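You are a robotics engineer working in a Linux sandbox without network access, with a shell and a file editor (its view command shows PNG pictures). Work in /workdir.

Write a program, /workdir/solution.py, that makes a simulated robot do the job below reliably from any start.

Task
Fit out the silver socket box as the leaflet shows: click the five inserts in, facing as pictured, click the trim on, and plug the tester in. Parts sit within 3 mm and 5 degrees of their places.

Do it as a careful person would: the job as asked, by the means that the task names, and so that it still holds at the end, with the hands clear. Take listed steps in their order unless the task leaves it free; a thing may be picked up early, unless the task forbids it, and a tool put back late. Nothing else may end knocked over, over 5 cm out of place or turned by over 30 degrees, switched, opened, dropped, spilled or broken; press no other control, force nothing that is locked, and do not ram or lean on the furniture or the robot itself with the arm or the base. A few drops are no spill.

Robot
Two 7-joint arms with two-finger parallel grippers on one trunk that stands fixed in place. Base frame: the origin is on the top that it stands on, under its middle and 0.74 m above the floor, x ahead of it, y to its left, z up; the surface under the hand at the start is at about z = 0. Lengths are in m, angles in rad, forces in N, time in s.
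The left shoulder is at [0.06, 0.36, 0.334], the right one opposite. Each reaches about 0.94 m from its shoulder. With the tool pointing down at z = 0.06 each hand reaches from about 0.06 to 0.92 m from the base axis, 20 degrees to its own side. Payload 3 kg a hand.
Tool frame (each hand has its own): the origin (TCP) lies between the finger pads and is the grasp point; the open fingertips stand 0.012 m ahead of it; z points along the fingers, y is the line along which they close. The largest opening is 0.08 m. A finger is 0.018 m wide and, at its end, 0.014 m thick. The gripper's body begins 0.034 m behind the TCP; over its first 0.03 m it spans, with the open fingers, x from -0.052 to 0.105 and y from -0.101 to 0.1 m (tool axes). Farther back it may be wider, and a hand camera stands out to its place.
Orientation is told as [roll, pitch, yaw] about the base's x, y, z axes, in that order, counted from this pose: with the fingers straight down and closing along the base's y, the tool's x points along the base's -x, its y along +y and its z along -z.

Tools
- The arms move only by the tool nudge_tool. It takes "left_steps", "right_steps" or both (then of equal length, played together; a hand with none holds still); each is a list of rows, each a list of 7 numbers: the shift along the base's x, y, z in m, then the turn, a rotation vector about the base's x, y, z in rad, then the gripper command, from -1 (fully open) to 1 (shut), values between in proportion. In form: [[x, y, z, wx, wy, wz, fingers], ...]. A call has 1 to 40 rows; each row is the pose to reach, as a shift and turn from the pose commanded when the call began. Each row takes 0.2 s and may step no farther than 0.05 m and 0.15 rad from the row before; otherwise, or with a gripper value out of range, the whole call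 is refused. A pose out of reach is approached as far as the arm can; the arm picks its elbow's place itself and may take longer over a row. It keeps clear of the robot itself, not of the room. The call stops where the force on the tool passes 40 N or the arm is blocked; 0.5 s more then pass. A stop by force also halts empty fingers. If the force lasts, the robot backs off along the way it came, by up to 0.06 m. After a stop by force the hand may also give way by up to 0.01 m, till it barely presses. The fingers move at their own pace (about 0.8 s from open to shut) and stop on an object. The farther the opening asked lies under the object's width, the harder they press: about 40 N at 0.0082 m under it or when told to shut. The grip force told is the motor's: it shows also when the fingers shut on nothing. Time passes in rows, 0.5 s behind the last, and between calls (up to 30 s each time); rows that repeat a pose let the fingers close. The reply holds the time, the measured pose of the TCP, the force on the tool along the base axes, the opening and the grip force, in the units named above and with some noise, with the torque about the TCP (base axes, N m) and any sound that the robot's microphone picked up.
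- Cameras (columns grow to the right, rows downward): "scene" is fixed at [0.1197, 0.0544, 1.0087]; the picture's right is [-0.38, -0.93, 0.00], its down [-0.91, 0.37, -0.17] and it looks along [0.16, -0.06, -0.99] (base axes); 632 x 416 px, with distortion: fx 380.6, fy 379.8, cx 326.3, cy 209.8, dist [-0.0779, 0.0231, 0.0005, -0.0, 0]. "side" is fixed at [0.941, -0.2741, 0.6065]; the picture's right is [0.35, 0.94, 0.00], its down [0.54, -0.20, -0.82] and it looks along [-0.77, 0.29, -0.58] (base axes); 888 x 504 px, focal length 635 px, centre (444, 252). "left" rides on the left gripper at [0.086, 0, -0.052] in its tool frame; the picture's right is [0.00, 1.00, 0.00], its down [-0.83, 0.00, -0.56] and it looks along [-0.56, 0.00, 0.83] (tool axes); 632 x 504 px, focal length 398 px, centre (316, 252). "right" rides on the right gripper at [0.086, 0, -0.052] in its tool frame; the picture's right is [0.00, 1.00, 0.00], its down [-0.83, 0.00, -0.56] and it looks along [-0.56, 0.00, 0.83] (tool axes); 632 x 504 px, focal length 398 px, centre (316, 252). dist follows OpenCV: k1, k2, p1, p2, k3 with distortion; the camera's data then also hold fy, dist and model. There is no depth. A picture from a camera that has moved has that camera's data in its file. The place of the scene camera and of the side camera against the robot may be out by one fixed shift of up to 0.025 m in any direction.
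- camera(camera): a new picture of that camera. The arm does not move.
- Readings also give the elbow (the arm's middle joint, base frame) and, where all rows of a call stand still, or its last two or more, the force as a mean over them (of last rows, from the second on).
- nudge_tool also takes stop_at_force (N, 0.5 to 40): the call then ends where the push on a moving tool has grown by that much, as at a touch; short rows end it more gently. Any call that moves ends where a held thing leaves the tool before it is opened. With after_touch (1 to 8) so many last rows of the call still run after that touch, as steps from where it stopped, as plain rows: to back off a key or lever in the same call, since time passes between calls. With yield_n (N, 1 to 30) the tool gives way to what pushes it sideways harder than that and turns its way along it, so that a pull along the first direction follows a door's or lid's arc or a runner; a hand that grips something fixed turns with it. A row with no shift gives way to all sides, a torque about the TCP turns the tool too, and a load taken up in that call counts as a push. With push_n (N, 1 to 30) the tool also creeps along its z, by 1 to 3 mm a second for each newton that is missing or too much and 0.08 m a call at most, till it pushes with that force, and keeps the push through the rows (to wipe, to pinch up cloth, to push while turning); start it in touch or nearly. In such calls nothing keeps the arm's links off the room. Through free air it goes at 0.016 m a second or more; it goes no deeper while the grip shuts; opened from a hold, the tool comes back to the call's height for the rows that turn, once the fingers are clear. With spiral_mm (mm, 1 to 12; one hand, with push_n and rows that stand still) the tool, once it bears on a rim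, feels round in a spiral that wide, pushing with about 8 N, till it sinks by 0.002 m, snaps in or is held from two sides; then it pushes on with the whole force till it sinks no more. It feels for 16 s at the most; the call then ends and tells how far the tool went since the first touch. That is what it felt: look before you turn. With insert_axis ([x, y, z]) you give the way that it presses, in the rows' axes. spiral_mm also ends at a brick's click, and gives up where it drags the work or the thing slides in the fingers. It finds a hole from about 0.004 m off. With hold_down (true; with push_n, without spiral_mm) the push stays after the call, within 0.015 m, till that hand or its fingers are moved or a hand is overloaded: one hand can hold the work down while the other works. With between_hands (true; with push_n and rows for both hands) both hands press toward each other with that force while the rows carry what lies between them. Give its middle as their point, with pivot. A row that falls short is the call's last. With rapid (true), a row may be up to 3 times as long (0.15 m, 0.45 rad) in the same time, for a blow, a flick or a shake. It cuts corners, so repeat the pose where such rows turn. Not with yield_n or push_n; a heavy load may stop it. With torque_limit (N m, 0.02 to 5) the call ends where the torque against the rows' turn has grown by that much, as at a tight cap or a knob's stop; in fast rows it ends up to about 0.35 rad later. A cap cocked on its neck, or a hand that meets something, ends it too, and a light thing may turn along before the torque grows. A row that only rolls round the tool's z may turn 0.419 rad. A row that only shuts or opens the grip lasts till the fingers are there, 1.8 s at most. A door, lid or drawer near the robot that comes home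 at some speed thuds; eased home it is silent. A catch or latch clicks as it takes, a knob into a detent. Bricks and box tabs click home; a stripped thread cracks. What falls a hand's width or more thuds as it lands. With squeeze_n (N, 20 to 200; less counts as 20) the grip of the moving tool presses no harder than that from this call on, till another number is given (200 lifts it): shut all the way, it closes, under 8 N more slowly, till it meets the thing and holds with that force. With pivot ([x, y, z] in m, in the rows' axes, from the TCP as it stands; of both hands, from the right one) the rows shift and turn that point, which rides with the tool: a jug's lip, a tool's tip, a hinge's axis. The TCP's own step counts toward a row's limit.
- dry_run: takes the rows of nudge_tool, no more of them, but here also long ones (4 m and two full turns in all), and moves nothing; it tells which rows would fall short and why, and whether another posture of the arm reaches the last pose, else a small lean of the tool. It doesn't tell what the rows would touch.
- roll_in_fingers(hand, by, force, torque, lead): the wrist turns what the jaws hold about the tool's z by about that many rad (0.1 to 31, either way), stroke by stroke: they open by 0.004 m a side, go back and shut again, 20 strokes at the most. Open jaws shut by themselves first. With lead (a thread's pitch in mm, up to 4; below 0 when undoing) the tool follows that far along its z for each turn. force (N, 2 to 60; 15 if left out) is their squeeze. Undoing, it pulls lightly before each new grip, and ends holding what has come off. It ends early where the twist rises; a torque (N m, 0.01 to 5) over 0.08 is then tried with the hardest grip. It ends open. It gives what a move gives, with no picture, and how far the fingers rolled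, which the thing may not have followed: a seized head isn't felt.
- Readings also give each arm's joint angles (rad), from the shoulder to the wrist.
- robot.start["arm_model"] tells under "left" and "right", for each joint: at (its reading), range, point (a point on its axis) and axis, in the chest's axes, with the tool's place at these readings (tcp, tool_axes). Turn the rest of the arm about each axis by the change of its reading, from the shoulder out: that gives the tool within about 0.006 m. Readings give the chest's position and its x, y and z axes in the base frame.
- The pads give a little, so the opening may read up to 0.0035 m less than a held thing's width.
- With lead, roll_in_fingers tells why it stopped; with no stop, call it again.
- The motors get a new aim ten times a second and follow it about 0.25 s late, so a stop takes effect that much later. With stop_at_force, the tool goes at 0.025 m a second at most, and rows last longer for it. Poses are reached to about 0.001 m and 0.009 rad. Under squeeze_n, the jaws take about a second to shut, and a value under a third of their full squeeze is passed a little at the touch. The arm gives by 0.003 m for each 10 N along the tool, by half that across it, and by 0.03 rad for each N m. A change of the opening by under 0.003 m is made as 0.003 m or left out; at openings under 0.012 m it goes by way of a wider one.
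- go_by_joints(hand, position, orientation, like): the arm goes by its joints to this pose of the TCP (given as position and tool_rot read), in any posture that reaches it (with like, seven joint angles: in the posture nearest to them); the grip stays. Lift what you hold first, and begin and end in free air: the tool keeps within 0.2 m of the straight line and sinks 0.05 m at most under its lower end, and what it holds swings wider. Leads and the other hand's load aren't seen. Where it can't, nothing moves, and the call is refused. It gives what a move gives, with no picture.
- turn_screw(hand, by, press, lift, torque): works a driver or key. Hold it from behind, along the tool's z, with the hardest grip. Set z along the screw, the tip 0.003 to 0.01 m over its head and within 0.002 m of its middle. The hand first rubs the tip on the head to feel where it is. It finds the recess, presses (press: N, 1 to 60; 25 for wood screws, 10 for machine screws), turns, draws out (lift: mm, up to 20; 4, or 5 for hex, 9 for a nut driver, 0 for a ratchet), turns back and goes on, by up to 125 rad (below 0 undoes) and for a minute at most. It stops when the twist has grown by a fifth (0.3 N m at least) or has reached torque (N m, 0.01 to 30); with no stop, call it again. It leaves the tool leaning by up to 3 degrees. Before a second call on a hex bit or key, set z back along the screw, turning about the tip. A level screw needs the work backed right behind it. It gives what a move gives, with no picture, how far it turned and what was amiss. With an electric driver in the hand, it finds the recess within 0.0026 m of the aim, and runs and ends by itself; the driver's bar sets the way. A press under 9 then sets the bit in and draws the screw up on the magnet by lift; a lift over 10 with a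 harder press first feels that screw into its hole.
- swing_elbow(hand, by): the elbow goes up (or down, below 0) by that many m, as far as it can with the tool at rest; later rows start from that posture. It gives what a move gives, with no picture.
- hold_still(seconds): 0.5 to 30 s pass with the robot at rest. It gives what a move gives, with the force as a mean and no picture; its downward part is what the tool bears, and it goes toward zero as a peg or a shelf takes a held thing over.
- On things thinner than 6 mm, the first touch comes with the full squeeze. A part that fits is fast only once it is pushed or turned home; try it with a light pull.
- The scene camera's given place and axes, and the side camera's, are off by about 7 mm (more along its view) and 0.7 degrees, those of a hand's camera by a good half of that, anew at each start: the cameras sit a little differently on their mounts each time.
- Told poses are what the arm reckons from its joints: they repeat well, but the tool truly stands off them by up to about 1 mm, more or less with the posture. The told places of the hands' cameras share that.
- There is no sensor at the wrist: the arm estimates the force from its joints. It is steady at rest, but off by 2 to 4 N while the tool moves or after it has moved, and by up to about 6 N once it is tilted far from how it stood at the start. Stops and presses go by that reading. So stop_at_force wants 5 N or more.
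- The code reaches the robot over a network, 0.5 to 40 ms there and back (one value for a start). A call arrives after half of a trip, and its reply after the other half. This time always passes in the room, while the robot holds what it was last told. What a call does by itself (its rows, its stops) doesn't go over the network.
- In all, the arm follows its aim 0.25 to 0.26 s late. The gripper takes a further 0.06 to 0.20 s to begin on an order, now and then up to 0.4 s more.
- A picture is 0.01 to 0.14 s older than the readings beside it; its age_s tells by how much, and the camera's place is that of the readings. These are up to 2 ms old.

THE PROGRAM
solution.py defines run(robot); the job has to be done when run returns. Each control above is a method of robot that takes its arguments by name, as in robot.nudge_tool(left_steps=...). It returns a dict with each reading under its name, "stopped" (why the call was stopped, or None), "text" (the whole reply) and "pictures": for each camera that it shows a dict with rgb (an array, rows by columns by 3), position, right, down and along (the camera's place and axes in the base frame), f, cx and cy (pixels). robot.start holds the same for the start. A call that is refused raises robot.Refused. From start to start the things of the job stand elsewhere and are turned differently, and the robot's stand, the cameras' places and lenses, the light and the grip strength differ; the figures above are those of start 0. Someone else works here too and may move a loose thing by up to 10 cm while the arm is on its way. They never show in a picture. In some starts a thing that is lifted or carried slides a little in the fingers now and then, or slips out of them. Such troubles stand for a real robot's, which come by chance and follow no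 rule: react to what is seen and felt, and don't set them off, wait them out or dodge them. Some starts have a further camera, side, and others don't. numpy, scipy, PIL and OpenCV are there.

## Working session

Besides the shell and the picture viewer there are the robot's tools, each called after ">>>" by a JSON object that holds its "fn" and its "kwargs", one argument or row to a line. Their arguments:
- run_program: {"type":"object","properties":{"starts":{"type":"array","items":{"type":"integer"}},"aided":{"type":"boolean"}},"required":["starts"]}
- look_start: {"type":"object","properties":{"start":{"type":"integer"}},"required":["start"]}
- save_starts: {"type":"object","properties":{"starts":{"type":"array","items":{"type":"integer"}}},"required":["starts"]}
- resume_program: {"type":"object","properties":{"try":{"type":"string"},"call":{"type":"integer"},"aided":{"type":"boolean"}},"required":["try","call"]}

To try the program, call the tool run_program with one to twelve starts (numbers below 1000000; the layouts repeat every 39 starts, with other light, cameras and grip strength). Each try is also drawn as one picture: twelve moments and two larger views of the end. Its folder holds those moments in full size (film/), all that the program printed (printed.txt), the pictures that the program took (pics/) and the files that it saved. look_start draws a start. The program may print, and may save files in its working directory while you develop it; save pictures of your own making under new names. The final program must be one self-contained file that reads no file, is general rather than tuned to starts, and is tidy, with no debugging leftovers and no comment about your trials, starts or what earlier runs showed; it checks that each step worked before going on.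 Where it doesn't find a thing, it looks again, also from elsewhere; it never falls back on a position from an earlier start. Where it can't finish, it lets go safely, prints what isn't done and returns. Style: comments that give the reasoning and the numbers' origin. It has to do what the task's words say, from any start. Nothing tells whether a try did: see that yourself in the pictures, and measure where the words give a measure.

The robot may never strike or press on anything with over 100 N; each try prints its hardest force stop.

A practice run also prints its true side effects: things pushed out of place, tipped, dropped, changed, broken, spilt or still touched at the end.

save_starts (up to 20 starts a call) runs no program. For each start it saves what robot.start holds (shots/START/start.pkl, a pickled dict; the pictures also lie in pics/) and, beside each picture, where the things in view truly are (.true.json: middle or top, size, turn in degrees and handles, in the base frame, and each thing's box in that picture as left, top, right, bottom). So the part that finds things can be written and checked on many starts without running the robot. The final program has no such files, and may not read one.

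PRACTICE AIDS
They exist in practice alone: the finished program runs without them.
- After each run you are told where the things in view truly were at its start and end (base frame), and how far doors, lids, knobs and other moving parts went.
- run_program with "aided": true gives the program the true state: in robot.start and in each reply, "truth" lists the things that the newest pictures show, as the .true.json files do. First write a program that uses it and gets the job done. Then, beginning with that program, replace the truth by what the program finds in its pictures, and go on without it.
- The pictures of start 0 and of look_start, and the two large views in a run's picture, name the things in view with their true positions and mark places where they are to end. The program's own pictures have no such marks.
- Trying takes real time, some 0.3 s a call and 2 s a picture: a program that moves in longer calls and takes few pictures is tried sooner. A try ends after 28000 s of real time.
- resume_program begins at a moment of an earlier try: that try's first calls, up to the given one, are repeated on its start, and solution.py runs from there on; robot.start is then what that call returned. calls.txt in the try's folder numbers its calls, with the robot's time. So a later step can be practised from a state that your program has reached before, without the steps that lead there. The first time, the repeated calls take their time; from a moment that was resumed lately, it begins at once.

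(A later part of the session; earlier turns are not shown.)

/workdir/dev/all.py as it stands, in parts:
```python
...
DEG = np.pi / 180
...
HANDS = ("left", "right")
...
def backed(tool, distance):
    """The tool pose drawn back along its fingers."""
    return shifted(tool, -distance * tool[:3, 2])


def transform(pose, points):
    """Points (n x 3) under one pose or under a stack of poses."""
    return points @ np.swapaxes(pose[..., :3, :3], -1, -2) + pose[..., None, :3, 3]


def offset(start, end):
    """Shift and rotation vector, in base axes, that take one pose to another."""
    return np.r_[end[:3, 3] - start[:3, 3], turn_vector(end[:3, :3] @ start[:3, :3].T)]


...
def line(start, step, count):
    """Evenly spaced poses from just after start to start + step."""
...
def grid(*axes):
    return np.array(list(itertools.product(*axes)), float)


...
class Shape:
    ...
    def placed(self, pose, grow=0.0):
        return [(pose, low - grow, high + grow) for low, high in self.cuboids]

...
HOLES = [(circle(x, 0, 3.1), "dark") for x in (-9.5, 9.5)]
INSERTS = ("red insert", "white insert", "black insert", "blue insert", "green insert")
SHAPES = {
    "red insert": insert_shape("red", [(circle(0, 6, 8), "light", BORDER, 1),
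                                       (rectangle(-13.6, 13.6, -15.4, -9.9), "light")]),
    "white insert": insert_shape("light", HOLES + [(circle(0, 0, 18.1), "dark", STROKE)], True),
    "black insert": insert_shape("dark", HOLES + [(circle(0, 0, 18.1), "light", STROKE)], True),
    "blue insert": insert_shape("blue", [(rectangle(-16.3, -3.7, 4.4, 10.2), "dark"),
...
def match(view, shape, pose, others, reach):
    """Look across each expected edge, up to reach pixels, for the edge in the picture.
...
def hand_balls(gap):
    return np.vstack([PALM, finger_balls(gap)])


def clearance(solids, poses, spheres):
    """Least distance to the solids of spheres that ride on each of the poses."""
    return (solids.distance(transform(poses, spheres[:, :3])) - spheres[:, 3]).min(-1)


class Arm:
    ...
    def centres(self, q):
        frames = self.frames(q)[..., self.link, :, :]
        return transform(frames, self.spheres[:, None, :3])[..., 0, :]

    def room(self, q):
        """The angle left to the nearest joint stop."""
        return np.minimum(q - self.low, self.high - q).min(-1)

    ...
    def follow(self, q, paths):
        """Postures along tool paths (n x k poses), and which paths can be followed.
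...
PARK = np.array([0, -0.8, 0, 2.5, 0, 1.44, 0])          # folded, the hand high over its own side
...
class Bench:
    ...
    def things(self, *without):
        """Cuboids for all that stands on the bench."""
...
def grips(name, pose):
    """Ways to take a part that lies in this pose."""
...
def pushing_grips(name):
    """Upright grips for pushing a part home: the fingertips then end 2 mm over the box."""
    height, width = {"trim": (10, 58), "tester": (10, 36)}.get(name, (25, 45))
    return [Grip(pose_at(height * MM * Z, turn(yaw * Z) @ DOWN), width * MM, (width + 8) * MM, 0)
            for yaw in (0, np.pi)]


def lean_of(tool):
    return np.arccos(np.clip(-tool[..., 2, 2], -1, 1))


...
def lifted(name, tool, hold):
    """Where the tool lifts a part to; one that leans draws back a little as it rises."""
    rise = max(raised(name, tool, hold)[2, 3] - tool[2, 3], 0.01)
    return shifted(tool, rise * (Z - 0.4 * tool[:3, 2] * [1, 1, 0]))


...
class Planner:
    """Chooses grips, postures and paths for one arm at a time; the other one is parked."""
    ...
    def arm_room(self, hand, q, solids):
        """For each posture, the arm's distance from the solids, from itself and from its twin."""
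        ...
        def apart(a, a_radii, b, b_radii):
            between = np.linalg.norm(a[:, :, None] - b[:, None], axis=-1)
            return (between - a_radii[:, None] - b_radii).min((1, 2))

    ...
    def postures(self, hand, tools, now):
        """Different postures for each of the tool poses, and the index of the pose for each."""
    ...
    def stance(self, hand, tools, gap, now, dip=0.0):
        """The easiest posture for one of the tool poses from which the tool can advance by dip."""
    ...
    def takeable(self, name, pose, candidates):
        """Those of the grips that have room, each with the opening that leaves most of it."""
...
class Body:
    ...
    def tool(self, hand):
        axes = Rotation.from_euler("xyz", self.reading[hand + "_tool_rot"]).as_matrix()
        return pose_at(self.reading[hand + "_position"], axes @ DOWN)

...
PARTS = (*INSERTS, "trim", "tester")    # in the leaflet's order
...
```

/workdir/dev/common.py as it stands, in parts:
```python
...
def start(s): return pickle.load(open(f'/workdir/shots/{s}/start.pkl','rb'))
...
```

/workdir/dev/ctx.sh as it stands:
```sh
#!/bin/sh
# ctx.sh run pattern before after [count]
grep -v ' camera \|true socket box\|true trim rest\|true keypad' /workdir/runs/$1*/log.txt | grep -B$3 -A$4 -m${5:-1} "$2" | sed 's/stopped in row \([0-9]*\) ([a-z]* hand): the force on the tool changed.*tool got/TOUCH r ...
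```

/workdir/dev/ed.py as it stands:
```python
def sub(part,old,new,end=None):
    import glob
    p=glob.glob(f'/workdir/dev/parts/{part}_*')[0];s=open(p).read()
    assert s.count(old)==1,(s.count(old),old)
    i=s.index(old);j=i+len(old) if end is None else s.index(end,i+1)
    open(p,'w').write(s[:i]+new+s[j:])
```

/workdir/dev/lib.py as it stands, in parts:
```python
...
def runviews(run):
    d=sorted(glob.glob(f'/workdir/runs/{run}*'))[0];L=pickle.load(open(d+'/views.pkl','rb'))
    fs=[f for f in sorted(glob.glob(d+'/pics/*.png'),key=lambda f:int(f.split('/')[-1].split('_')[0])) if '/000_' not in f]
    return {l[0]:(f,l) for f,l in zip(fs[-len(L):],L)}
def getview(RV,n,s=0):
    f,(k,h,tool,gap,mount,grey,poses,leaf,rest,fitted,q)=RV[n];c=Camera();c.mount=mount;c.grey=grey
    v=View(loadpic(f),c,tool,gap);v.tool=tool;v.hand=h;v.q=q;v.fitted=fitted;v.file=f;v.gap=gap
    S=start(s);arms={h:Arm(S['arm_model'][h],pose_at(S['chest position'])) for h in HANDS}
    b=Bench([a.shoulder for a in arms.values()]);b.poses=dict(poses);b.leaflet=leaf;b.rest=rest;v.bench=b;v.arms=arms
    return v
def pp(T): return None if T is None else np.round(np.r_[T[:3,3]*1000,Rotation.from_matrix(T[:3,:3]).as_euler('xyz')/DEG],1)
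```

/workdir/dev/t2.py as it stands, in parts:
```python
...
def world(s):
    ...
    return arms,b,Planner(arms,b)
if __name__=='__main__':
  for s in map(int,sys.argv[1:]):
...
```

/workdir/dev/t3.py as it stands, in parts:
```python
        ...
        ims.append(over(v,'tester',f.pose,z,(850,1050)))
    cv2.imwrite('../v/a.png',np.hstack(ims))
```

```bash
cd /workdir/dev; cat > t8.py <<'E'
from t2 import *
import re
arms,b,P=world(4);a=arms['left']
np.set_printoptions(precision=2)
print(a.low,a.high)
rows=[]
for f in ('020','021'):
    for l in open(f'/workdir/runs/{f}_start4/printed.txt'):
        m=re.match(r'.*?\[(.*?)\] (True|False)',l)
        if m: rows.append((np.array(m[1].split(),float),m[2]))
o=[]
for q,ok in rows:
    c=a.centres(q[None])[0];r=a.spheres[:,3]
    D=np.linalg.norm(c[:,None]-c[None],axis=-1)-r[:,None]-r
    A=np.arange(len(r))>=17;B=a.link<=1
    d=D[A][:,B];i,j=np.unravel_index(d.argmin(),d.shape)
    o.append((round(d.min()*1000),ok,i+17,j,str(q)))
for x in sorted(set(o)): print(*x)
print(list(enumerate(a.link)))
E
python t8.py; cd ..; dev/ctx.sh 019_start11 'held up' 14 2; dev/ctx.sh 019_start3 'held up' 8 22
```

```text
[-2.86 -1.73 -2.86  0.1  -2.86 -0.58 -3.65] [2.86 1.73 2.86 3.04 2.86 3.12 2.08]
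53 False 20 0 [-1.14  0.85  1.58  2.98 -1.31  0.82 -3.11]
72 False 20 0 [-1.1   0.73  1.6   2.92 -1.21  0.79 -3.12]
100 False 20 0 [-0.99  0.85  1.58  2.83 -1.31  0.82 -3.11]
100 False 20 0 [-1.14  0.7   1.58  2.83 -1.31  0.82 -3.11]
100 False 20 0 [-1.14  0.85  1.58  2.83 -1.16  0.82 -3.11]
100 False 20 0 [-1.14  0.85  1.58  2.83 -1.31  0.67 -3.11]
100 False 20 0 [-1.14  0.85  1.58  2.83 -1.31  0.81 -3.11]
100 False 20 0 [-1.14  0.85  1.58  2.83 -1.31  0.82 -2.96]
100 False 20 0 [-1.14  0.85  1.58  2.83 -1.31  0.82 -3.11]
100 False 20 0 [-1.14  0.85  1.58  2.83 -1.31  0.82 -3.26]
100 False 20 0 [-1.14  0.85  1.58  2.83 -1.31  0.97 -3.11]
100 False 20 0 [-1.14  0.85  1.58  2.83 -1.46  0.82 -3.11]
100 False 20 0 [-1.14  1.    1.58  2.83 -1.31  0.82 -3.11]
100 False 20 0 [-1.29  0.85  1.58  2.83 -1.31  0.82 -3.11]
101 False 20 0 [-1.14  0.85  1.43  2.83 -1.31  0.82 -3.11]
101 False 20 0 [-1.14  0.85  1.73  2.83 -1.31  0.82 -3.11]
103 False 20 0 [-1.1   0.73  1.6   2.82 -1.31  0.79 -3.12]
103 True 20 0 [-1.    0.73  1.6   2.82 -1.21  0.79 -3.12]
103 True 20 0 [-1.1   0.63  1.6   2.82 -1.21  0.79 -3.12]
103 True 20 0 [-1.1   0.73  1.6   2.82 -1.11  0.79 -3.12]
103 True 20 0 [-1.1   0.73  1.6   2.82 -1.21  0.69 -3.12]
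103 True 20 0 [-1.1   0.73  1.6   2.82 -1.21  0.79 -3.02]
103 True 20 0 [-1.1   0.73  1.6   2.82 -1.21  0.79 -3.12]
103 True 20 0 [-1.1   0.73  1.6   2.82 -1.21  0.79 -3.22]
103 True 20 0 [-1.1   0.73  1.6   2.82 -1.21  0.89 -3.12]
103 True 20 0 [-1.1   0.83  1.6   2.82 -1.21  0.79 -3.12]
103 True 20 0 [-1.2   0.73  1.6   2.82 -1.21  0.79 -3.12]
103 True 20 0 [-1.26  0.86  1.84  2.83 -1.08  0.97 -3.19]
104 False 20 0 [-1.1   0.73  1.5   2.82 -1.21  0.79 -3.12]
104 True 20 0 [-1.1   0.73  1.7   2.82 -1.21  0.79 -3.12]
135 True 20 0 [-1.1   0.73  1.6   2.72 -1.21  0.79 -3.12]
148 True 20 0 [-1.14  0.85  1.58  2.68 -1.31  0.82 -3.11]
[(0, np.int64(0)), (1, np.int64(0)), (2, np.int64(0)), (3, np.int64(0)), (4, np.int64(0)), (5, np.int64(0)), (6, np.int64(0)), (7, np.int64(1)), (8, np.int64(1)), (9, np.int64(1)), (10, np.int64(1)), (11, np.int64(2)), (12, np.int64(2)), (13, np.int64(2)), (14, np.int64(4)), (15, np.int64(4)), (16, np.int64(4)), (17, np.int64(4)), (18, np.int64(4)), (19, np.int64(4)), (20, np.int64(4)), (21, np.int64(4)), (22, np.int64(4)), (23, np.int64(5)), (24, np.int64(5)), (25, np.int64(5)), (26, np.int64(5))]
find_held green insert 0.72 d[ 0.4 -0.3 -0.1 0. -0. -0. ] 
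aimed [ 1. 0. -0.3 0. 0. 0.1] 
 #208 t368 nudge r [ 298.3 -129.2 82.6] [ 0.2 -14.9 179.7] F [-0.1 0. 0.1] gap 44.1 
 #209 t369 nudge r [ 298.6 -129.2 82.1] [ 0.2 -14.9 179.7] F [-0.2 -0.3 0.2] gap 44.1 
 #210 t370 nudge r [ 299.7 -128.8 82.1] [ 0.2 -14.9 179.7] F [-0.6 -0.3 0. ] gap 44.1 
 true green network insert (0.299, -0.129, 0.064, -90.0, 1)
 #211 t370 nudge r [ 299.1 -129.6 81.8] [ -0.2 -15.2 179.8] F [ 0. 0.3 -0.1] gap 44.1 
 true green network insert (0.299, -0.129, 0.064, -90.0, 2)
 #212 t374 nudge r [ 300.4 -129.5 65.8] [ -0.3 -15. 179.7] F [2.8 2.3 1.7] gap 44.1 
 true green network insert (0.3, -0.129, 0.048, -90.0, 1)
 #213 t375 nudge r [ 299.8 -129.4 65.3] [ -0.1 -15.2 179.7] F [0.6 0.3 0.5] gap 53.1 
 true green network insert (0.3, -0.129, 0.032, -90.0, 0)
 #214 t377 nudge r [ 314.9 -129.4 122.8] [ -0.2 -15.1 179.6] F [ 0.2 -0.3 -0.4] gap 53.1 
 REFUSED go_by_joints it found no way there; nothing moved
TROUBLE the right arm was held up
 REFUSED go_by_joints it found no way there; nothing moved
TROUBLE the right arm was held up
 #113 t199 nudge r [299.9 23.2 120.2] [ 0. 4.2 90.1] F [-0.5 0. -0.9] gap 79.8 
refit white insert 0.86 [299.2 27.5 31.2 0. 0. -90. ] d[-0.8 0.9 0.2 0.1 -0. 0.4] 
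refit white insert 0.86 [299.2 27.5 31.2 0. 0. -90. ] d[-0.2 0.1 -1.3 0. -0. -0.5] 
===== black insert
next_move black insert left take [ 43.2 -186.1 37.4 179.9 15. 76.4] goal [299.7 -25.4 31.1 -0. -0.1 -90.4] slack 0.018000000000000002 open 0.061 
 #115 t202 go_by r [ 370.4 -360. 439.3] [-0.1 -0.3 -0.1] F [ 0.9 0.3 -2.2] gap 79.8 dq 0.00
 #116 t204 go_by l [424.2 61.3 287.8] [ 15. -4.1 -48.8] F [0.5 0.3 0.2] gap 79.8 dq 0.02
 REFUSED go_by_joints it found no way there; nothing moved
TROUBLE the left arm was held up
next_move black insert right take [ 43.4 -185.4 37.1 -179.9 -30. -103.6] goal [299.7 -25.4 31.1 0. 0.1 89.6] slack 0.018000000000000002 open 0.061 (2.5s)
 #117 t208 go_by l [370.9 359.9 439.4] [-0.1 -0.1 -0.1] F [-0.6 -0.4 -2.4] gap 79.8 dq 0.00
 #118 t211 go_by r [ 349.5 -282.7 373.1] [ 3.3 4.4 17.7] F [ 0.1 -2. -0.9] gap 79.8 dq 0.05
 #119 t213 go_by r [ 261.9 -157.8 239.5] [ 4.1 16.3 43.3] F [ 1.3 -1.5 0. ] gap 79.8 dq 0.08
 #120 t215 go_by r [ 52.3 -149. 102. ] [-0.1 30.3 76.3] F [1.3 0. 0.3] gap 79.8 dq 0.08
refit black insert 0.80 [ 43.6 -187.1 18.9 0. 0. -103.4] d[ 0.6 -0.3 -0.5 -0. 0.1 0.2] 
 #122 t217 nudge r [ 52.1 -149.1 101.9] [ 0. 30.3 76.2] F [ 1.5 -0.2 0. ] gap 60.8 
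 #123 t221 nudge r [ 48.4 -168.1 66.8] [-0.2 29.7 76.7] F [1. 0.1 0.1] gap 60.8 
 #124 t224 nudge r [ 43.3 -186.4 36.6] [ 0.3 30. 76.9] F [0.7 1.2 0.6] gap 60.8 
 #125 t225 nudge r [ 43.3 -186.4 36.6] [ 0.3 30. 76.9] F [0.7 1.2 0.7] gap 44.5 
 true black socket insert (0.043, -0.187, 0.019, -103.0, 0)
find_held black insert 0.71 d[-0.1 0.6 -0.5 0. 0. 0. ] 
 #127 t227 nudge r [ 44. -181.9 52.6] [ 0.2 30.4 76.8] F [ 1.7 -0.7 -1.4] gap 44.5 
 true black socket insert (0.044, -0.183, 0.035, -103.0, 0)
TROUBLE the arm did not get there
 #128 t230 nudge r [ 47.1 -173. 103.9] [ 0.4 30. 76.9] F [ 0.3 -1.6 -1.6] gap 44.5 
 true black socket insert (0.047, -0.174, 0.086, -103.0, 0)
 #129 t236 nudge r [ 43.1 -186.5 37. ] [ 0. 29.8 76.7] F [-0.4 -0.3 0.9] gap 44.5 
 true black socket insert (0.043, -0.188, 0.019, -103.0, 0)
 #130 t237 nudge r [ 43. -186.5 37. ] [ 0. 29.7 76.8] F [-0.3 -0.4 1.3] gap 53.5 
 #131 t239 nudge r [ 49.2 -157.5 88.9] [ 0. 29.7 76.8] F [ 1. -1.9 -1.4] gap 53.5 
 #132 t241 nudge r [ 53. -142.9 115.5] [ 0. 29.7 76.7] F [ 0. -0.5 -0.9] gap 53.5 
```

```bash
cd /workdir/dev; cat > t9.py <<'E'
from t2 import *
import glob
print(glob.glob('/workdir/runs/019_start4/film/*')[:30])
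print(open('/workdir/runs/019_start4/calls.txt').read()[-1500:])
S=start(0);print(S['arm_model']['left'])
E
python t9.py; ls ../runs/020_start4 ../runs/020_start4/film
```

```text
['/workdir/runs/019_start4/film/03_81s.png', '/workdir/runs/019_start4/film/02_63s.png', '/workdir/runs/019_start4/film/08_265s.png', '/workdir/runs/019_start4/film/04_111s.png', '/workdir/runs/019_start4/film/09_320s.png', '/workdir/runs/019_start4/film/11_460s.png', '/workdir/runs/019_start4/film/07_211s.png', '/workdir/runs/019_start4/film/06_177s.png', '/workdir/runs/019_start4/film/00_0s.png', '/workdir/runs/019_start4/film/01_19s.png', '/workdir/runs/019_start4/film/05_138s.png', '/workdir/runs/019_start4/film/10_396s.png']
e_tool
189 342.3 s go_by_joints
190 343.8 s nudge_tool
191 343.9 s camera
192 345.6 s nudge_tool
193 347.1 s nudge_tool
194 350.0 s nudge_tool
195 351.3 s nudge_tool
196 356.7 s nudge_tool
197 358.0 s nudge_tool
198 359.9 s nudge_tool
199 360.8 s go_by_joints
200 362.3 s nudge_tool
201 362.3 s camera
202 364.1 s nudge_tool
203 365.6 s nudge_tool
204 368.5 s nudge_tool
205 369.9 s nudge_tool
206 374.8 s nudge_tool
207 376.1 s nudge_tool
208 378.0 s nudge_tool
209 378.9 s go_by_joints
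210 380.4 s nudge_tool
211 380.5 s camera
212 382.0 s nudge_tool
213 383.5 s nudge_tool
214 386.4 s nudge_tool
215 387.8 s nudge_tool
216 392.2 s nudge_tool
217 393.7 s nudge_tool
218 395.5 s nudge_tool
219 396.3 s go_by_joints
220 397.9 s nudge_tool
221 397.9 s camera
222 399.6 s nudge_tool
223 401.2 s nudge_tool
224 404.1 s nudge_tool
225 406.2 s nudge_tool
226 411.3 s nudge_tool
227 413.4 s nudge_tool
228 415.1 s nudge_tool
229 416.0 s go_by_joints
230 417.5 s nudge_tool
231 417.6 s camera
232 419.1 s nudge_tool
233 420.6 s nudge_tool
234 423.5 s nudge_tool
235 425.0 s nudge_tool
236 429.6 s nudge_tool
237 430.9 s nudge_tool
238 432.9 s nudge_tool
239 433.7 s go_by_joints
240 435.3 s nudge_tool
241 435.3 s camera
242 437.0 s nudge_tool
243 438.6 s nudge_tool
244 441.6 s nudge_tool
245 442.9 s nudge_tool
246 447.6 s nudge_tool
247 448.9 s nudge_tool
248 450.7 s nudge_tool
249 452.4 s go_by_joints
250 454.8 s go_by_joints
251 457.2 s go_by_joints
252 459.0 s go_by_joints
253 460.0 s go_by_joints

{'at': [0.33057, -0.03962, 0.09285, 2.07712, 0.00401, 1.10357, 0.4215], 'range': [[-2.86234, 2.86234], [-1.72788, 1.72788], [-2.86234, 2.86234], [0.10472, 3.03687], [-2.86234, 2.86234], [-0.57596, 3.12414], [-3.64774, 2.07694]], 'point': [[0.06, 0.36, 0.0], [0.06, 0.36, 0.0], [0.0482, 0.3641, 0.3158], [0.1233, 0.3302, 0.319], [0.47, 0.1745, 0.2199], [0.47, 0.1745, 0.2199], [0.5503, 0.1385, 0.1129]], 'axis': [[0.0, 0.0, -1.0], [0.3245, 0.9459, 0.0], [0.0375, -0.0129, -0.9992], [0.4107, 0.9118, 0.0037], [-0.8149, 0.3652, 0.4501], [0.409, 0.9125, 0.0], [-0.0003, 0.0001, 1.0]], 'slides': [False, False, False, False, False, False, False], 'tcp': [0.5503, 0.1384, 0.0129], 'tool_axes': [[-1.0, -0.0001, -0.0003], [-0.0001, 1.0, -0.0001], [0.0003, -0.0001, -1.0]]}
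../runs/020_start4:
calls.txt
film
film.png
log.txt
printed.txt
solution.py
views.pkl

../runs/020_start4/film:
00_0s.png
01_19s.png
02_33s.png
03_68s.png
04_81s.png
05_103s.png
06_119s.png
07_145s.png
08_166s.png
09_199s.png
10_223s.png
11_254s.png
```

View /workdir/runs/020_start4/film.png

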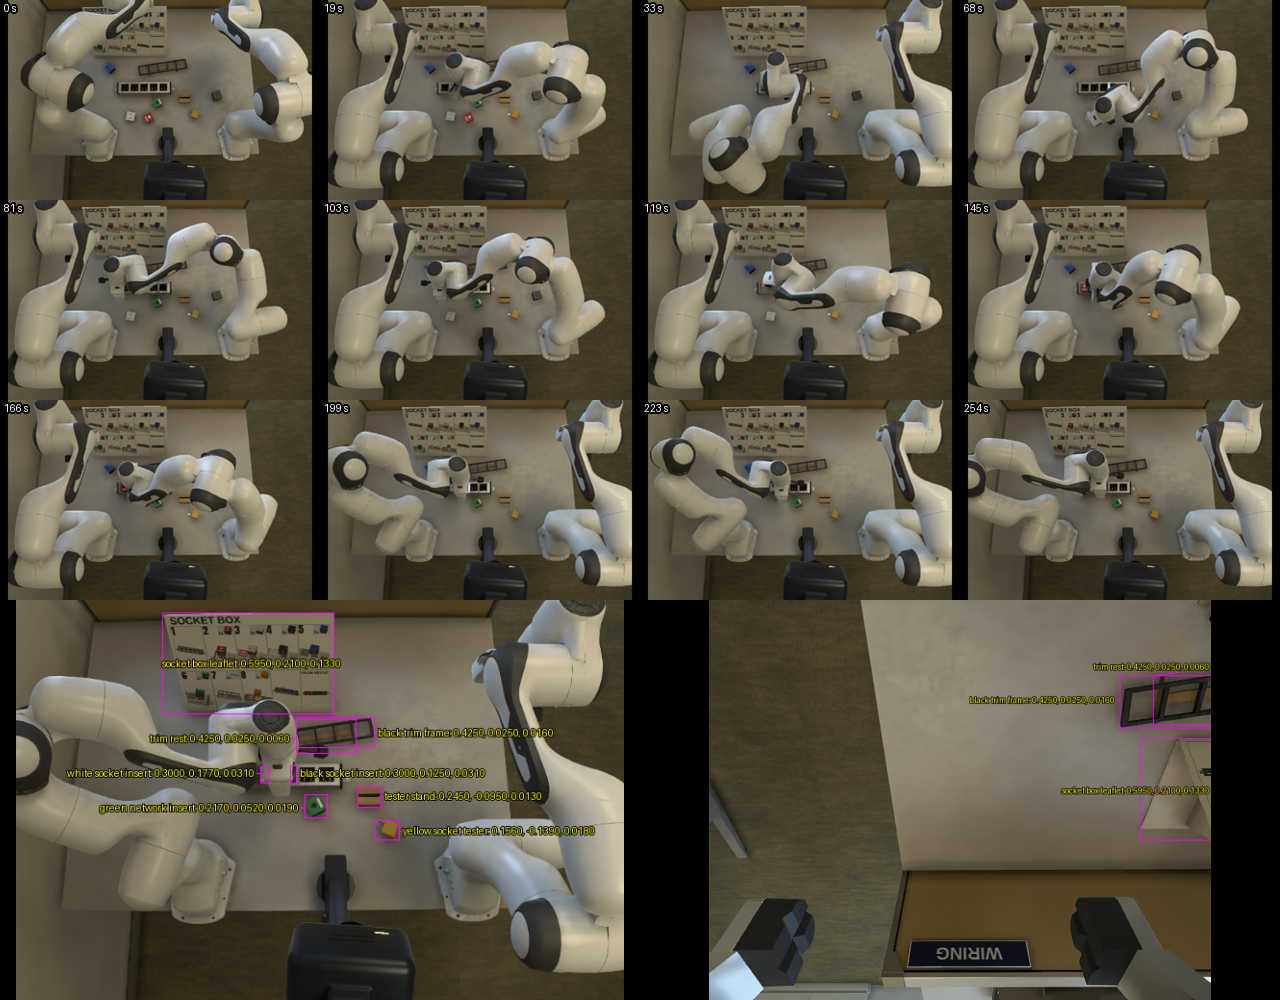

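```bash
cd /workdir/dev; python - <<'E'
from ed import sub
sub('d',"back, aside = -self.tool[:3, 2], self.axes[5]","back, aside = -self.tool[:3, 2], -np.sign(shoulder[1]) * self.axes[5]")
sub('d',"into a thinner bar 0.08 m to one side of the wrist.","into a thinner bar 0.08 m to one side of the wrist, mirrored between the two arms.")
E
python t8.py | head -40; python - <<'E'
from t2 import *
RV=runviews('019_start11');print(max(RV));v=getview(RV,max(RV),11);print(v.q)
P=Planner(v.arms,v.bench);a=v.arms['right'];b=v.bench
seat=b.seat('green insert');b.poses['green insert']=seat
q=P.stance('right',[backed(seat@g.hold,.076) for g in pushing_grips('green insert')],.08,v.q['right'],.07);print(q)
def sd(a,q):
    c=a.centres(q[None])[0];r=a.spheres[:,3]
    D=np.linalg.norm(c[:,None]-c[None],axis=-1)-r[:,None]-r
    d=D[17:][:,a.link<=1];return d.min()
print(sd(a,q),sd(a,v.q['right']))
RV=runviews('019_start3');v=getview(RV,114,3);P=Planner(v.arms,v.bench)
v=getview(RV,126,3);print(v.q,sd(v.arms['right'],v.q['right']))
E
```

```text
[-2.86 -1.73 -2.86  0.1  -2.86 -0.58 -3.65] [2.86 1.73 2.86 3.04 2.86 3.12 2.08]
-19 False 19 0 [-1.14  0.85  1.58  2.98 -1.31  0.82 -3.11]
4 False 19 0 [-1.1   0.73  1.6   2.92 -1.21  0.79 -3.12]
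23 False 18 0 [-1.14  0.85  1.58  2.83 -1.46  0.82 -3.11]
25 False 18 0 [-1.14  0.85  1.43  2.83 -1.31  0.82 -3.11]
26 False 18 0 [-0.99  0.85  1.58  2.83 -1.31  0.82 -3.11]
26 False 18 0 [-1.14  0.7   1.58  2.83 -1.31  0.82 -3.11]
26 False 18 0 [-1.14  0.85  1.58  2.83 -1.31  0.67 -3.11]
26 False 18 0 [-1.14  0.85  1.58  2.83 -1.31  0.81 -3.11]
26 False 18 0 [-1.14  0.85  1.58  2.83 -1.31  0.82 -2.96]
26 False 18 0 [-1.14  0.85  1.58  2.83 -1.31  0.82 -3.11]
26 False 18 0 [-1.14  0.85  1.58  2.83 -1.31  0.82 -3.26]
26 False 18 0 [-1.14  0.85  1.58  2.83 -1.31  0.97 -3.11]
26 False 18 0 [-1.14  1.    1.58  2.83 -1.31  0.82 -3.11]
26 False 18 0 [-1.29  0.85  1.58  2.83 -1.31  0.82 -3.11]
29 False 18 0 [-1.1   0.73  1.6   2.82 -1.31  0.79 -3.12]
29 False 18 0 [-1.14  0.85  1.73  2.83 -1.31  0.82 -3.11]
31 False 18 0 [-1.1   0.73  1.5   2.82 -1.21  0.79 -3.12]
32 False 18 0 [-1.14  0.85  1.58  2.83 -1.16  0.82 -3.11]
32 True 18 0 [-1.    0.73  1.6   2.82 -1.21  0.79 -3.12]
32 True 18 0 [-1.1   0.63  1.6   2.82 -1.21  0.79 -3.12]
32 True 18 0 [-1.1   0.73  1.6   2.82 -1.21  0.69 -3.12]
32 True 18 0 [-1.1   0.73  1.6   2.82 -1.21  0.79 -3.02]
32 True 18 0 [-1.1   0.73  1.6   2.82 -1.21  0.79 -3.12]
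32 True 18 0 [-1.1   0.73  1.6   2.82 -1.21  0.79 -3.22]
32 True 18 0 [-1.1   0.73  1.6   2.82 -1.21  0.89 -3.12]
32 True 18 0 [-1.1   0.83  1.6   2.82 -1.21  0.79 -3.12]
32 True 18 0 [-1.2   0.73  1.6   2.82 -1.21  0.79 -3.12]
34 True 18 0 [-1.1   0.73  1.7   2.82 -1.21  0.79 -3.12]
37 True 18 0 [-1.1   0.73  1.6   2.82 -1.11  0.79 -3.12]
43 True 18 0 [-1.26  0.86  1.84  2.83 -1.08  0.97 -3.19]
59 True 18 0 [-1.1   0.73  1.6   2.72 -1.21  0.79 -3.12]
67 True 18 0 [-1.14  0.85  1.58  2.68 -1.31  0.82 -3.11]
[(0, np.int64(0)), (1, np.int64(0)), (2, np.int64(0)), (3, np.int64(0)), (4, np.int64(0)), (5, np.int64(0)), (6, np.int64(0)), (7, np.int64(1)), (8, np.int64(1)), (9, np.int64(1)), (10, np.int64(1)), (11, np.int64(2)), (12, np.int64(2)), (13, np.int64(2)), (14, np.int64(4)), (15, np.int64(4)), (16, np.int64(4)), (17, np.int64(4)), (18, np.int64(4)), (19, np.int64(4)), (20, np.int64(4)), (21, np.int64(4)), (22, np.int64(4)), (23, np.int64(5)), (24, np.int64(5)), (25, np.int64(5)), (26, np.int64(5))]
207
{'left': array([ 0.002, -0.799, -0.002,  2.498, -0.002,  1.442,  0.003]), 'right': array([-0.906,  0.656,  1.351,  2.745, -0.866,  0.703, -1.862])}
[-1.1525  0.9418  1.6522  2.8247 -1.2744  1.0023 -3.0941]
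0.029726748538704217 0.06795946756089
{'left': array([ 0.002, -0.799, -0.002,  2.498, -0.002,  1.442, -0.002]), 'right': array([ 2.208,  0.103, -0.538,  3.026,  0.408,  0.567, -0.087])} 0.07737142394634516
```

```bash
cd /workdir/dev; python - <<'E'
from ed import sub
sub('e',"links, outer, inner = (link > 0) & (link < 6), link >= 5, link <= 1","links, outer, inner = (link > 0) & (link < 6), link >= 4, link == 0")
sub('e',"""                       apart(centres[:, outer], radii[outer], centres[:, inner], radii[inner]),
                       apart(centres, radii, *twin) - 0.03], axis=0)""","""                       apart(centres[:, outer], radii[outer], centres[:, inner], radii[inner])
                       - SHY, apart(centres, radii, *twin) - SHY], axis=0)""")
sub('e',"ROUTE_STEPS = 30\n","ROUTE_STEPS = 30\nSHY = 0.03              # the robot refuses to bring its links closer together than this\n")
E
(python t2.py 0 1 2 3 4 5 6 7 8 9 10 11 12 13 > o1.txt 2>&1 &) ; python t2.py 14 15 16 17 18 19 20 21 22 23 24 25 26 27 > o2.txt 2>&1; sleep 20; cat o1.txt o2.txt
```

```text
0 red :r0/0  whit:l0/0  blac:l0/0+++  blue:r0/0+++  gree:r15/15+++  trim:r0/0  test:r0/0 r45/45  7s
1 red :r0/0  whit:r0/0  blac:l0/0  blue:r0/0+++  gree:r0/0  trim:r0/0  test:r45/45  5s
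2 red :l15/15+++  whit:r0/0+++  blac:NONE blue:r0/0  gree:r0/0  trim:l0/0  test:l0/0 r45/45  5s
3 red :l0/0  whit:r0/0+++  blac:NONE blue:r0/0  gree:l0/0  trim:l0/0tight  test:l45/45  13s
4 red :r0/0+  whit:r15/15  blac:l15/15  blue:r0/0NOPATH  gree:r0/0  trim:r0/0  test:l0/0 r65/25  9s
5 red :r15/15+  whit:NONE blac:r0/0  blue:r0/0+++  gree:r15/15+++  trim:r0/0  test:NONE 10s
6 red :NONE whit:r0/0  blac:l15/15+  blue:r30/30  gree:l0/0  trim:r0/0  test:NONE 11s
7 red :r15/15  whit:r0/0+++  blac:l0/0+  blue:r0/0+  gree:r0/0  trim:r0/0  test:r45/45  5s
8 red :r0/0  whit:l0/0  blac:r0/0  blue:r0/0  gree:r30/30 l15/15  trim:l0/0  test:l0/0+ l45/45  10s
9 red :l15/15+++  whit:r0/0  blac:l0/0  blue:l0/0  gree:r30/30  trim:r0/0  test:NONE 10s
10 red :r15/15  whit:r0/0+  blac:l15/15  blue:l0/0  gree:r55/55+++  trim:l0/0  test:l45/45  5s
11 red :l0/0  whit:l0/0  blac:r0/0  blue:r0/0  gree:r15/15  trim:l0/0tight  test:l0/13 r45/45  5s
14 red :l0/0  whit:r0/0  blac:l15/15  blue:r15/15  gree:r15/15+++  trim:r0/0 r0/0+++  test:l45/45  6s
15 red :r0/0+  whit:r0/0  blac:l0/0  blue:r0/0  gree:l0/0+++  trim:l0/0  test:l15/15 r45/45  6s
16 red :r0/0  whit:r30/30+  blac:l15/15  blue:r0/0+++  gree:r30/30  trim:r0/0  test:r45/45  5s
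17 red :l0/0  whit:r0/0  blac:r0/0  blue:r0/0  gree:l0/0  trim:r0/0  test:r0/0 r45/45  5s
18 red :l30/30+++  whit:r0/0  blac:r0/0  blue:r15/15+++  gree:r15/15+++  trim:r0/0  test:l0/0 l45/45  8s
19 red :r0/0+  whit:r0/0  blac:l0/0  blue:r15/15  gree:r15/15+++  trim:r0/0  test:l0/0 l45/45  6s
20 red :l15/15  whit:r0/0+  blac:l0/0+++  blue:r0/0  gree:r15/15+++  trim:l0/0  test:r65/25  6s
21 red :r0/0+  whit:l45/45  blac:r0/0  blue:r0/0+++  gree:r15/15  trim:l0/0  test:l0/0+++ r55/35  8s
22 red :r15/15  whit:r0/0  blac:r0/0  blue:r0/0  gree:r0/0+++  trim:r0/0  test:NONE 5s
23 red :NONE whit:r0/0+  blac:l0/0+++  blue:r15/15+++  gree:l45/45  trim:l0/0  test:l45/45  4s
24 red :l0/0+++  whit:r0/0  blac:r15/15  blue:r0/0+++  gree:r15/15  trim:r0/0tight  test:NONE 5s
25 red :r15/15  whit:r0/0NOPATH  blac:r0/0  blue:l0/0  gree:r0/0  trim:r0/0  test:r0/0 r55/35  7s
26 red :l15/15  whit:r0/0  blac:l0/0  blue:l0/0+  gree:r0/0  trim:r0/0  test:r55/35  4s
27 red :l0/0  whit:l15/15  blac:r0/0  blue:l0/0  gree:r15/15  trim:l0/0  test:l0/31+++  5s
```

```bash
cd /workdir/dev; cat > plot.py <<'E'
from t2 import *
COL={'red insert':(0,0,255),'white insert':(255,255,255),'black insert':(0,0,0),'blue insert':(255,0,0),'green insert':(0,160,0),'tester':(0,220,255),'trim':(60,60,60),'box':(200,200,200),'stand':(40,100,160)}
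def plan_im(b,label,k=560):
    im=np.full((int(.78*k),int(1.1*k),3),150,np.uint8)
    def dr(cs,col):
        for p,lo,hi in cs:
            if hi[2]>.9 and 0: continue
            c=transform(p,grid(*zip(lo,hi)));uv=np.c_[(.55-c[:,1])*k,(.68-c[:,0])*k]
            cv2.fillConvexPoly(im,cv2.convexHull((uv*16).astype(np.int32)),col,cv2.LINE_AA,4)
    dr(b.things(*b.poses),(110,110,90))
    for n,p in b.poses.items():
        dr(SHAPES[n].placed(p),COL[n])
        if n in INSERTS: dr([(p,(-.004,.014,.018),(.004,.022,.019))],(255,0,255))
    cv2.putText(im,str(label),(5,25),0,.9,(0,0,0),2);im[:,0]=0;im[0]=0
    return im
if __name__=='__main__':
    ims=[plan_im(world(int(s))[1],s) for s in sys.argv[1:]]
    while len(ims)%3: ims.append(ims[0]*0)
    cv2.imwrite('../v/a.png',np.vstack([np.hstack(ims[i:i+3]) for i in range(0,len(ims),3)]))
E
python plot.py 2 5 6 9 12 13 22 23 24 8 10 21
```

```text
(no output)
```

View /workdir/v/a.png

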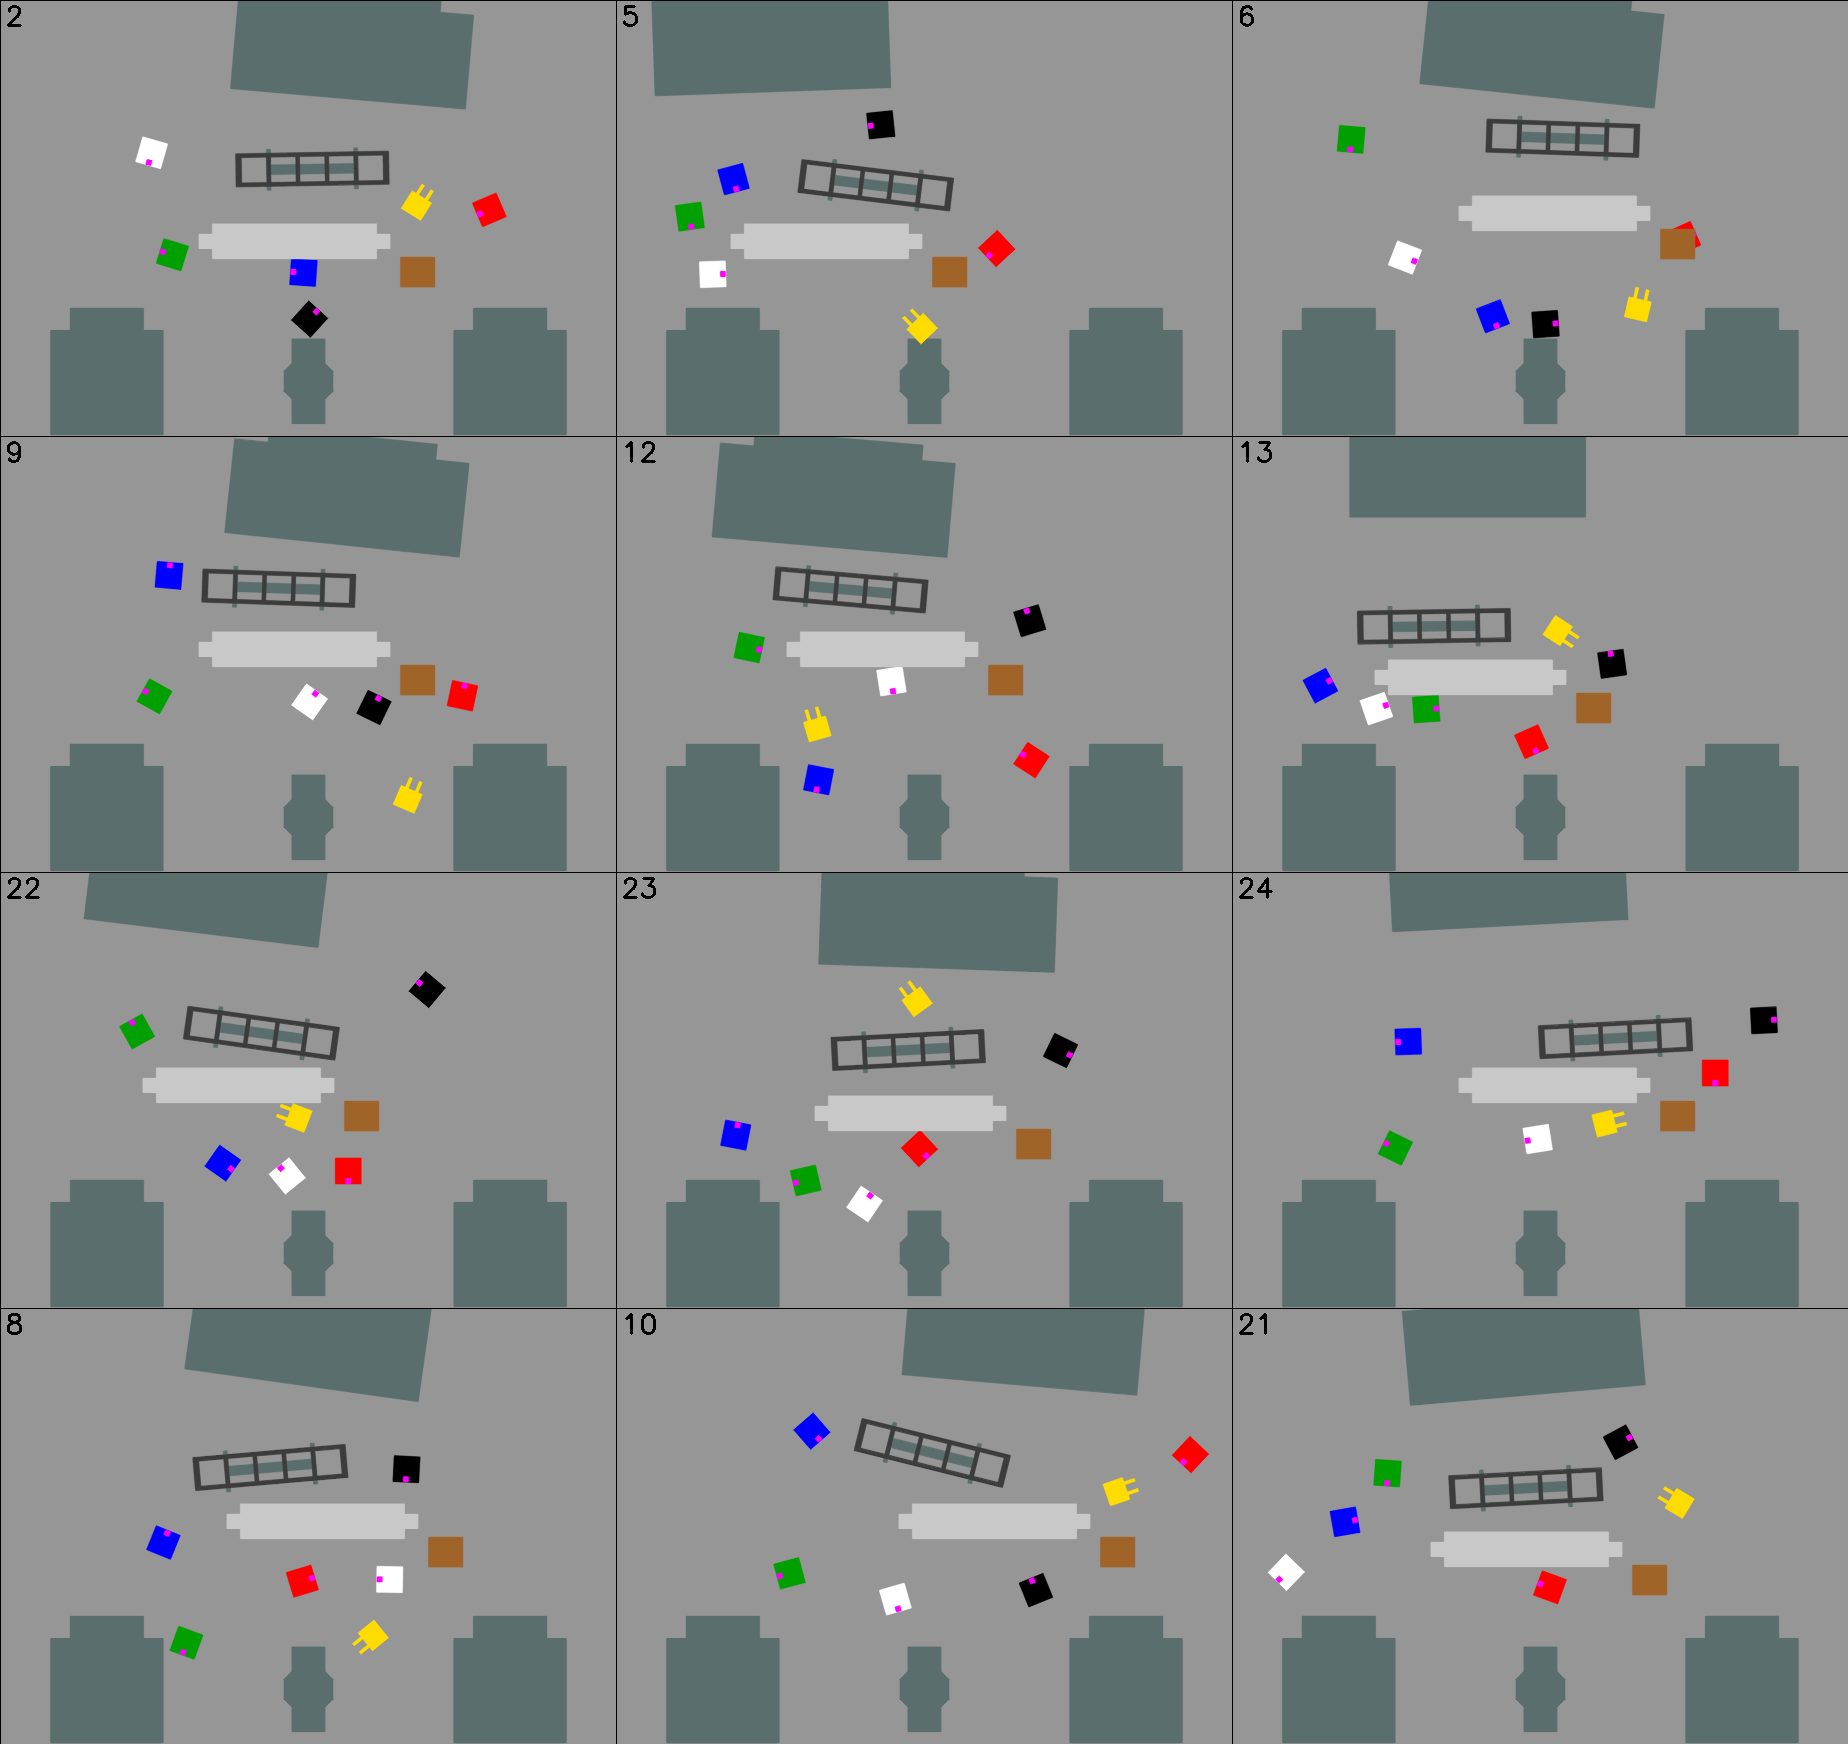

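```bash
cd /workdir/dev; tail -2 o1.txt; cat > why.py <<'E'
from t2 import *
np.set_printoptions(precision=2)
def why(arms,b,P,n):
    pose=b.poses[n];print('---',n,pp(pose))
    G=list(grips(n,pose));ok=list(P.takeable(n,pose,G));print(len(G),'grips',len(ok),'takeable')
    solids=b.solids(n)
    for g in sorted(ok,key=lambda g:g.cost)[:14]:
        t=pose@g.hold;w=f'lean {lean_of(t)/DEG:.0f} back {-t[:2,2]} cam {t[:2,0]}'
        for h in HANDS:
            q,_=P.postures(h,[t],PARK)
            if len(q):
                r=P.arm_room(h,q,solids);up=lifted(n,t,g.hold)
                qq,good=arms[h].follow(q,np.array([line(t,offset(t,up),3)]*len(q)))
                k=np.argmax(np.minimum(r,arms[h].room(q)/5));w+=f' | {h[0]} n{len(q)} room {r[k]*1000:.0f} jr {arms[h].room(q[k]):.2f} up {good[k]*1} {P.arm_room(h,qq[k],solids).min()*1000:.0f}'
        print(w,'liftclear %.0f'%(clearance(solids,lifted(n,t,g.hold),hand_balls(g.width))*1000))
if __name__=='__main__':
  for a in sys.argv[1:]:
    s,k=a.split(':');arms,b,P=world(int(s))
    for n in PARTS:
        if n.startswith(k): why(arms,b,P,n);break
        b.poses[n]=b.seat(n)
E
python why.py 2:bla 3:bla 5:wh 5:te 9:te 12:blu 13:wh
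```

```text
12 red :l15/15  whit:r0/0  blac:l0/0  blue:NONE gree:r0/0+++  trim:r0/0+  test:r30/30 l45/45  24s
13 red :r0/0  whit:NONE blac:r0/0  blue:r45/45  gree:r0/0  trim:r0/0  test:r0/0 r45/45  11s
--- black insert [ 111.   -2.   19.    0.    0. -132.]
44 grips 0 takeable
--- black insert [  44. -188.   19.    0.    0. -103.]
44 grips 13 takeable
lean 0 back [-0. -0.] cam [0.22 0.97] | l n6 room -25 jr 0.32 up 1 -35 | r n1 room 4 jr 0.14 up 0 -24 liftclear 53
lean 15 back [-0.06 -0.25] cam [0.22 0.94] | l n5 room -66 jr 0.30 up 1 -93 liftclear 39
lean 15 back [0.06 0.25] cam [0.22 0.94] | l n8 room 18 jr 0.36 up 1 10 liftclear 27
lean 15 back [0.06 0.25] cam [-0.22 -0.94] | l n5 room -15 jr 0.83 up 1 -16 liftclear 26
lean 15 back [-0.25  0.06] cam [ 0.94 -0.22] | l n6 room -9 jr 0.30 up 1 -8 liftclear 11
lean 15 back [-0.25  0.06] cam [-0.94  0.22] | l n4 room -15 jr 0.62 up 1 -11 | r n1 room -15 jr 0.07 up 1 -11 liftclear 11
lean 30 back [0.11 0.49] cam [-0.19 -0.84] | l n7 room 3 jr 0.64 up 1 -9 | r n4 room 3 jr 0.13 up 1 1 liftclear 54
lean 30 back [-0.49  0.11] cam [ 0.84 -0.19] | l n5 room 2 jr 0.30 up 1 7 liftclear 13
lean 30 back [-0.49  0.11] cam [-0.84  0.19] | l n3 room -6 jr 0.30 up 1 -1 liftclear 13
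lean 45 back [0.16 0.69] cam [-0.16 -0.69] | l n4 room 5 jr 0.23 up 1 17 | r n8 room 5 jr 0.21 up 1 17 liftclear 40
lean 45 back [-0.69  0.16] cam [ 0.69 -0.16] | l n5 room 13 jr 0.30 up 1 16 | r n6 room 13 jr 0.13 up 1 16 liftclear 16
lean 55 back [-0.8   0.18] cam [ 0.56 -0.13] | l n3 room 2 jr 0.42 up 1 15 | r n6 room 18 jr 0.11 up 1 21 liftclear 18
lean 65 back [-0.88  0.2 ] cam [ 0.41 -0.1 ] | l n3 room 6 jr 0.30 up 1 14 | r n6 room 22 jr 0.22 up 1 25 liftclear 19
--- white insert [ 191.  378.   19.    0.    0. -178.]
44 grips 2 takeable
lean 0 back [-0. -0.] cam [1.   0.03] | r n5 room -35 jr 0.49 up 1 -70 liftclear 38
lean 15 back [0.26 0.01] cam [0.97 0.03] | r n5 room -16 jr 0.40 up 1 -28 liftclear 56
--- tester [ 93.8   4.1  18.   90.    0.  -46. ]
22 grips 0 takeable
--- tester [  31.8 -177.1   18.    90.     0.  -113. ]
22 grips 7 takeable
lean 0 back [-0. -0.] cam [ 0.92 -0.39] | l n5 room -5 jr 0.33 up 1 -21 | r n3 room 4 jr 0.12 up 0 -42 liftclear 18
lean 0 back [-0. -0.] cam [-0.92  0.39] | l n5 room -5 jr 0.32 up 1 -21 | r n4 room 4 jr 0.16 up 0 -21 liftclear 18
lean 15 back [-0.24  0.1 ] cam [ 0.89 -0.38] | l n6 room 19 jr 0.30 up 1 23 liftclear 26
lean 15 back [ 0.24 -0.1 ] cam [ 0.89 -0.38] | l n6 room -22 jr 0.89 up 1 -46 | r n3 room -10 jr 0.05 up 0 -19 liftclear 10
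lean 15 back [-0.24  0.1 ] cam [-0.89  0.38] | l n5 room 15 jr 0.30 up 1 17 liftclear 26
lean 15 back [ 0.24 -0.1 ] cam [-0.89  0.38] | l n6 room -22 jr 0.89 up 1 -46 | r n3 room -10 jr 0.06 up 0 -18 liftclear 10
lean 30 back [-0.46  0.2 ] cam [ 0.8  -0.34] | l n5 room 8 jr 0.30 up 1 28 | r n5 room 33 jr 0.10 up 1 21 liftclear 32
--- blue insert [ 67. 189.  19.   0.   0.  79.]
44 grips 9 takeable
lean 0 back [-0. -0.] cam [-0.19 -0.98] | l n1 room 18 jr 0.13 up 0 -25 | r n6 room -27 jr 0.91 up 1 -37 liftclear 53
lean 15 back [0.05 0.25] cam [-0.18 -0.95] | r n5 room -71 jr 0.97 up 1 -100 liftclear 41
lean 15 back [-0.05 -0.25] cam [-0.18 -0.95] | r n7 room 20 jr 0.83 up 1 -4 liftclear 28
lean 15 back [-0.05 -0.25] cam [0.18 0.95] | r n3 room -18 jr 0.84 up 1 -19 liftclear 25
lean 30 back [-0.1  -0.49] cam [0.17 0.85] | l n4 room 1 jr 0.13 up 1 -6 | r n5 room 1 jr 0.30 up 1 -6 liftclear 54
lean 30 back [ 0.49 -0.1 ] cam [-0.85  0.17] | r n6 room -6 jr 0.49 up 1 -1 liftclear 11
lean 45 back [-0.13 -0.69] cam [0.13 0.69] | l n6 room -32 jr 0.21 up 1 -36 | r n3 room -32 jr 0.21 up 1 -36 liftclear 55
lean 45 back [ 0.69 -0.13] cam [-0.69  0.13] | l n6 room 3 jr 0.10 up 1 6 | r n6 room 3 jr 0.89 up 1 6 liftclear 13
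lean 55 back [ 0.8  -0.16] cam [-0.56  0.11] | l n8 room 8 jr 0.19 up 1 11 | r n6 room 8 jr 0.99 up 1 11 liftclear 17
--- white insert [ 194.  293.   19.    0.    0. -161.]
44 grips 4 takeable
lean 0 back [-0. -0.] cam [0.95 0.33] | r n5 room -13 jr 0.86 up 1 -27 liftclear 15
lean 15 back [ 0.08 -0.24] cam [-0.31  0.91] | r n4 room -13 jr 0.30 up 1 -16 liftclear 23
lean 30 back [ 0.16 -0.47] cam [-0.28  0.82] | r n5 room -7 jr 0.63 up 1 -5 liftclear 35
lean 15 back [0.24 0.08] cam [0.91 0.31] | r n5 room 2 jr 0.41 up 1 6 liftclear 33
```

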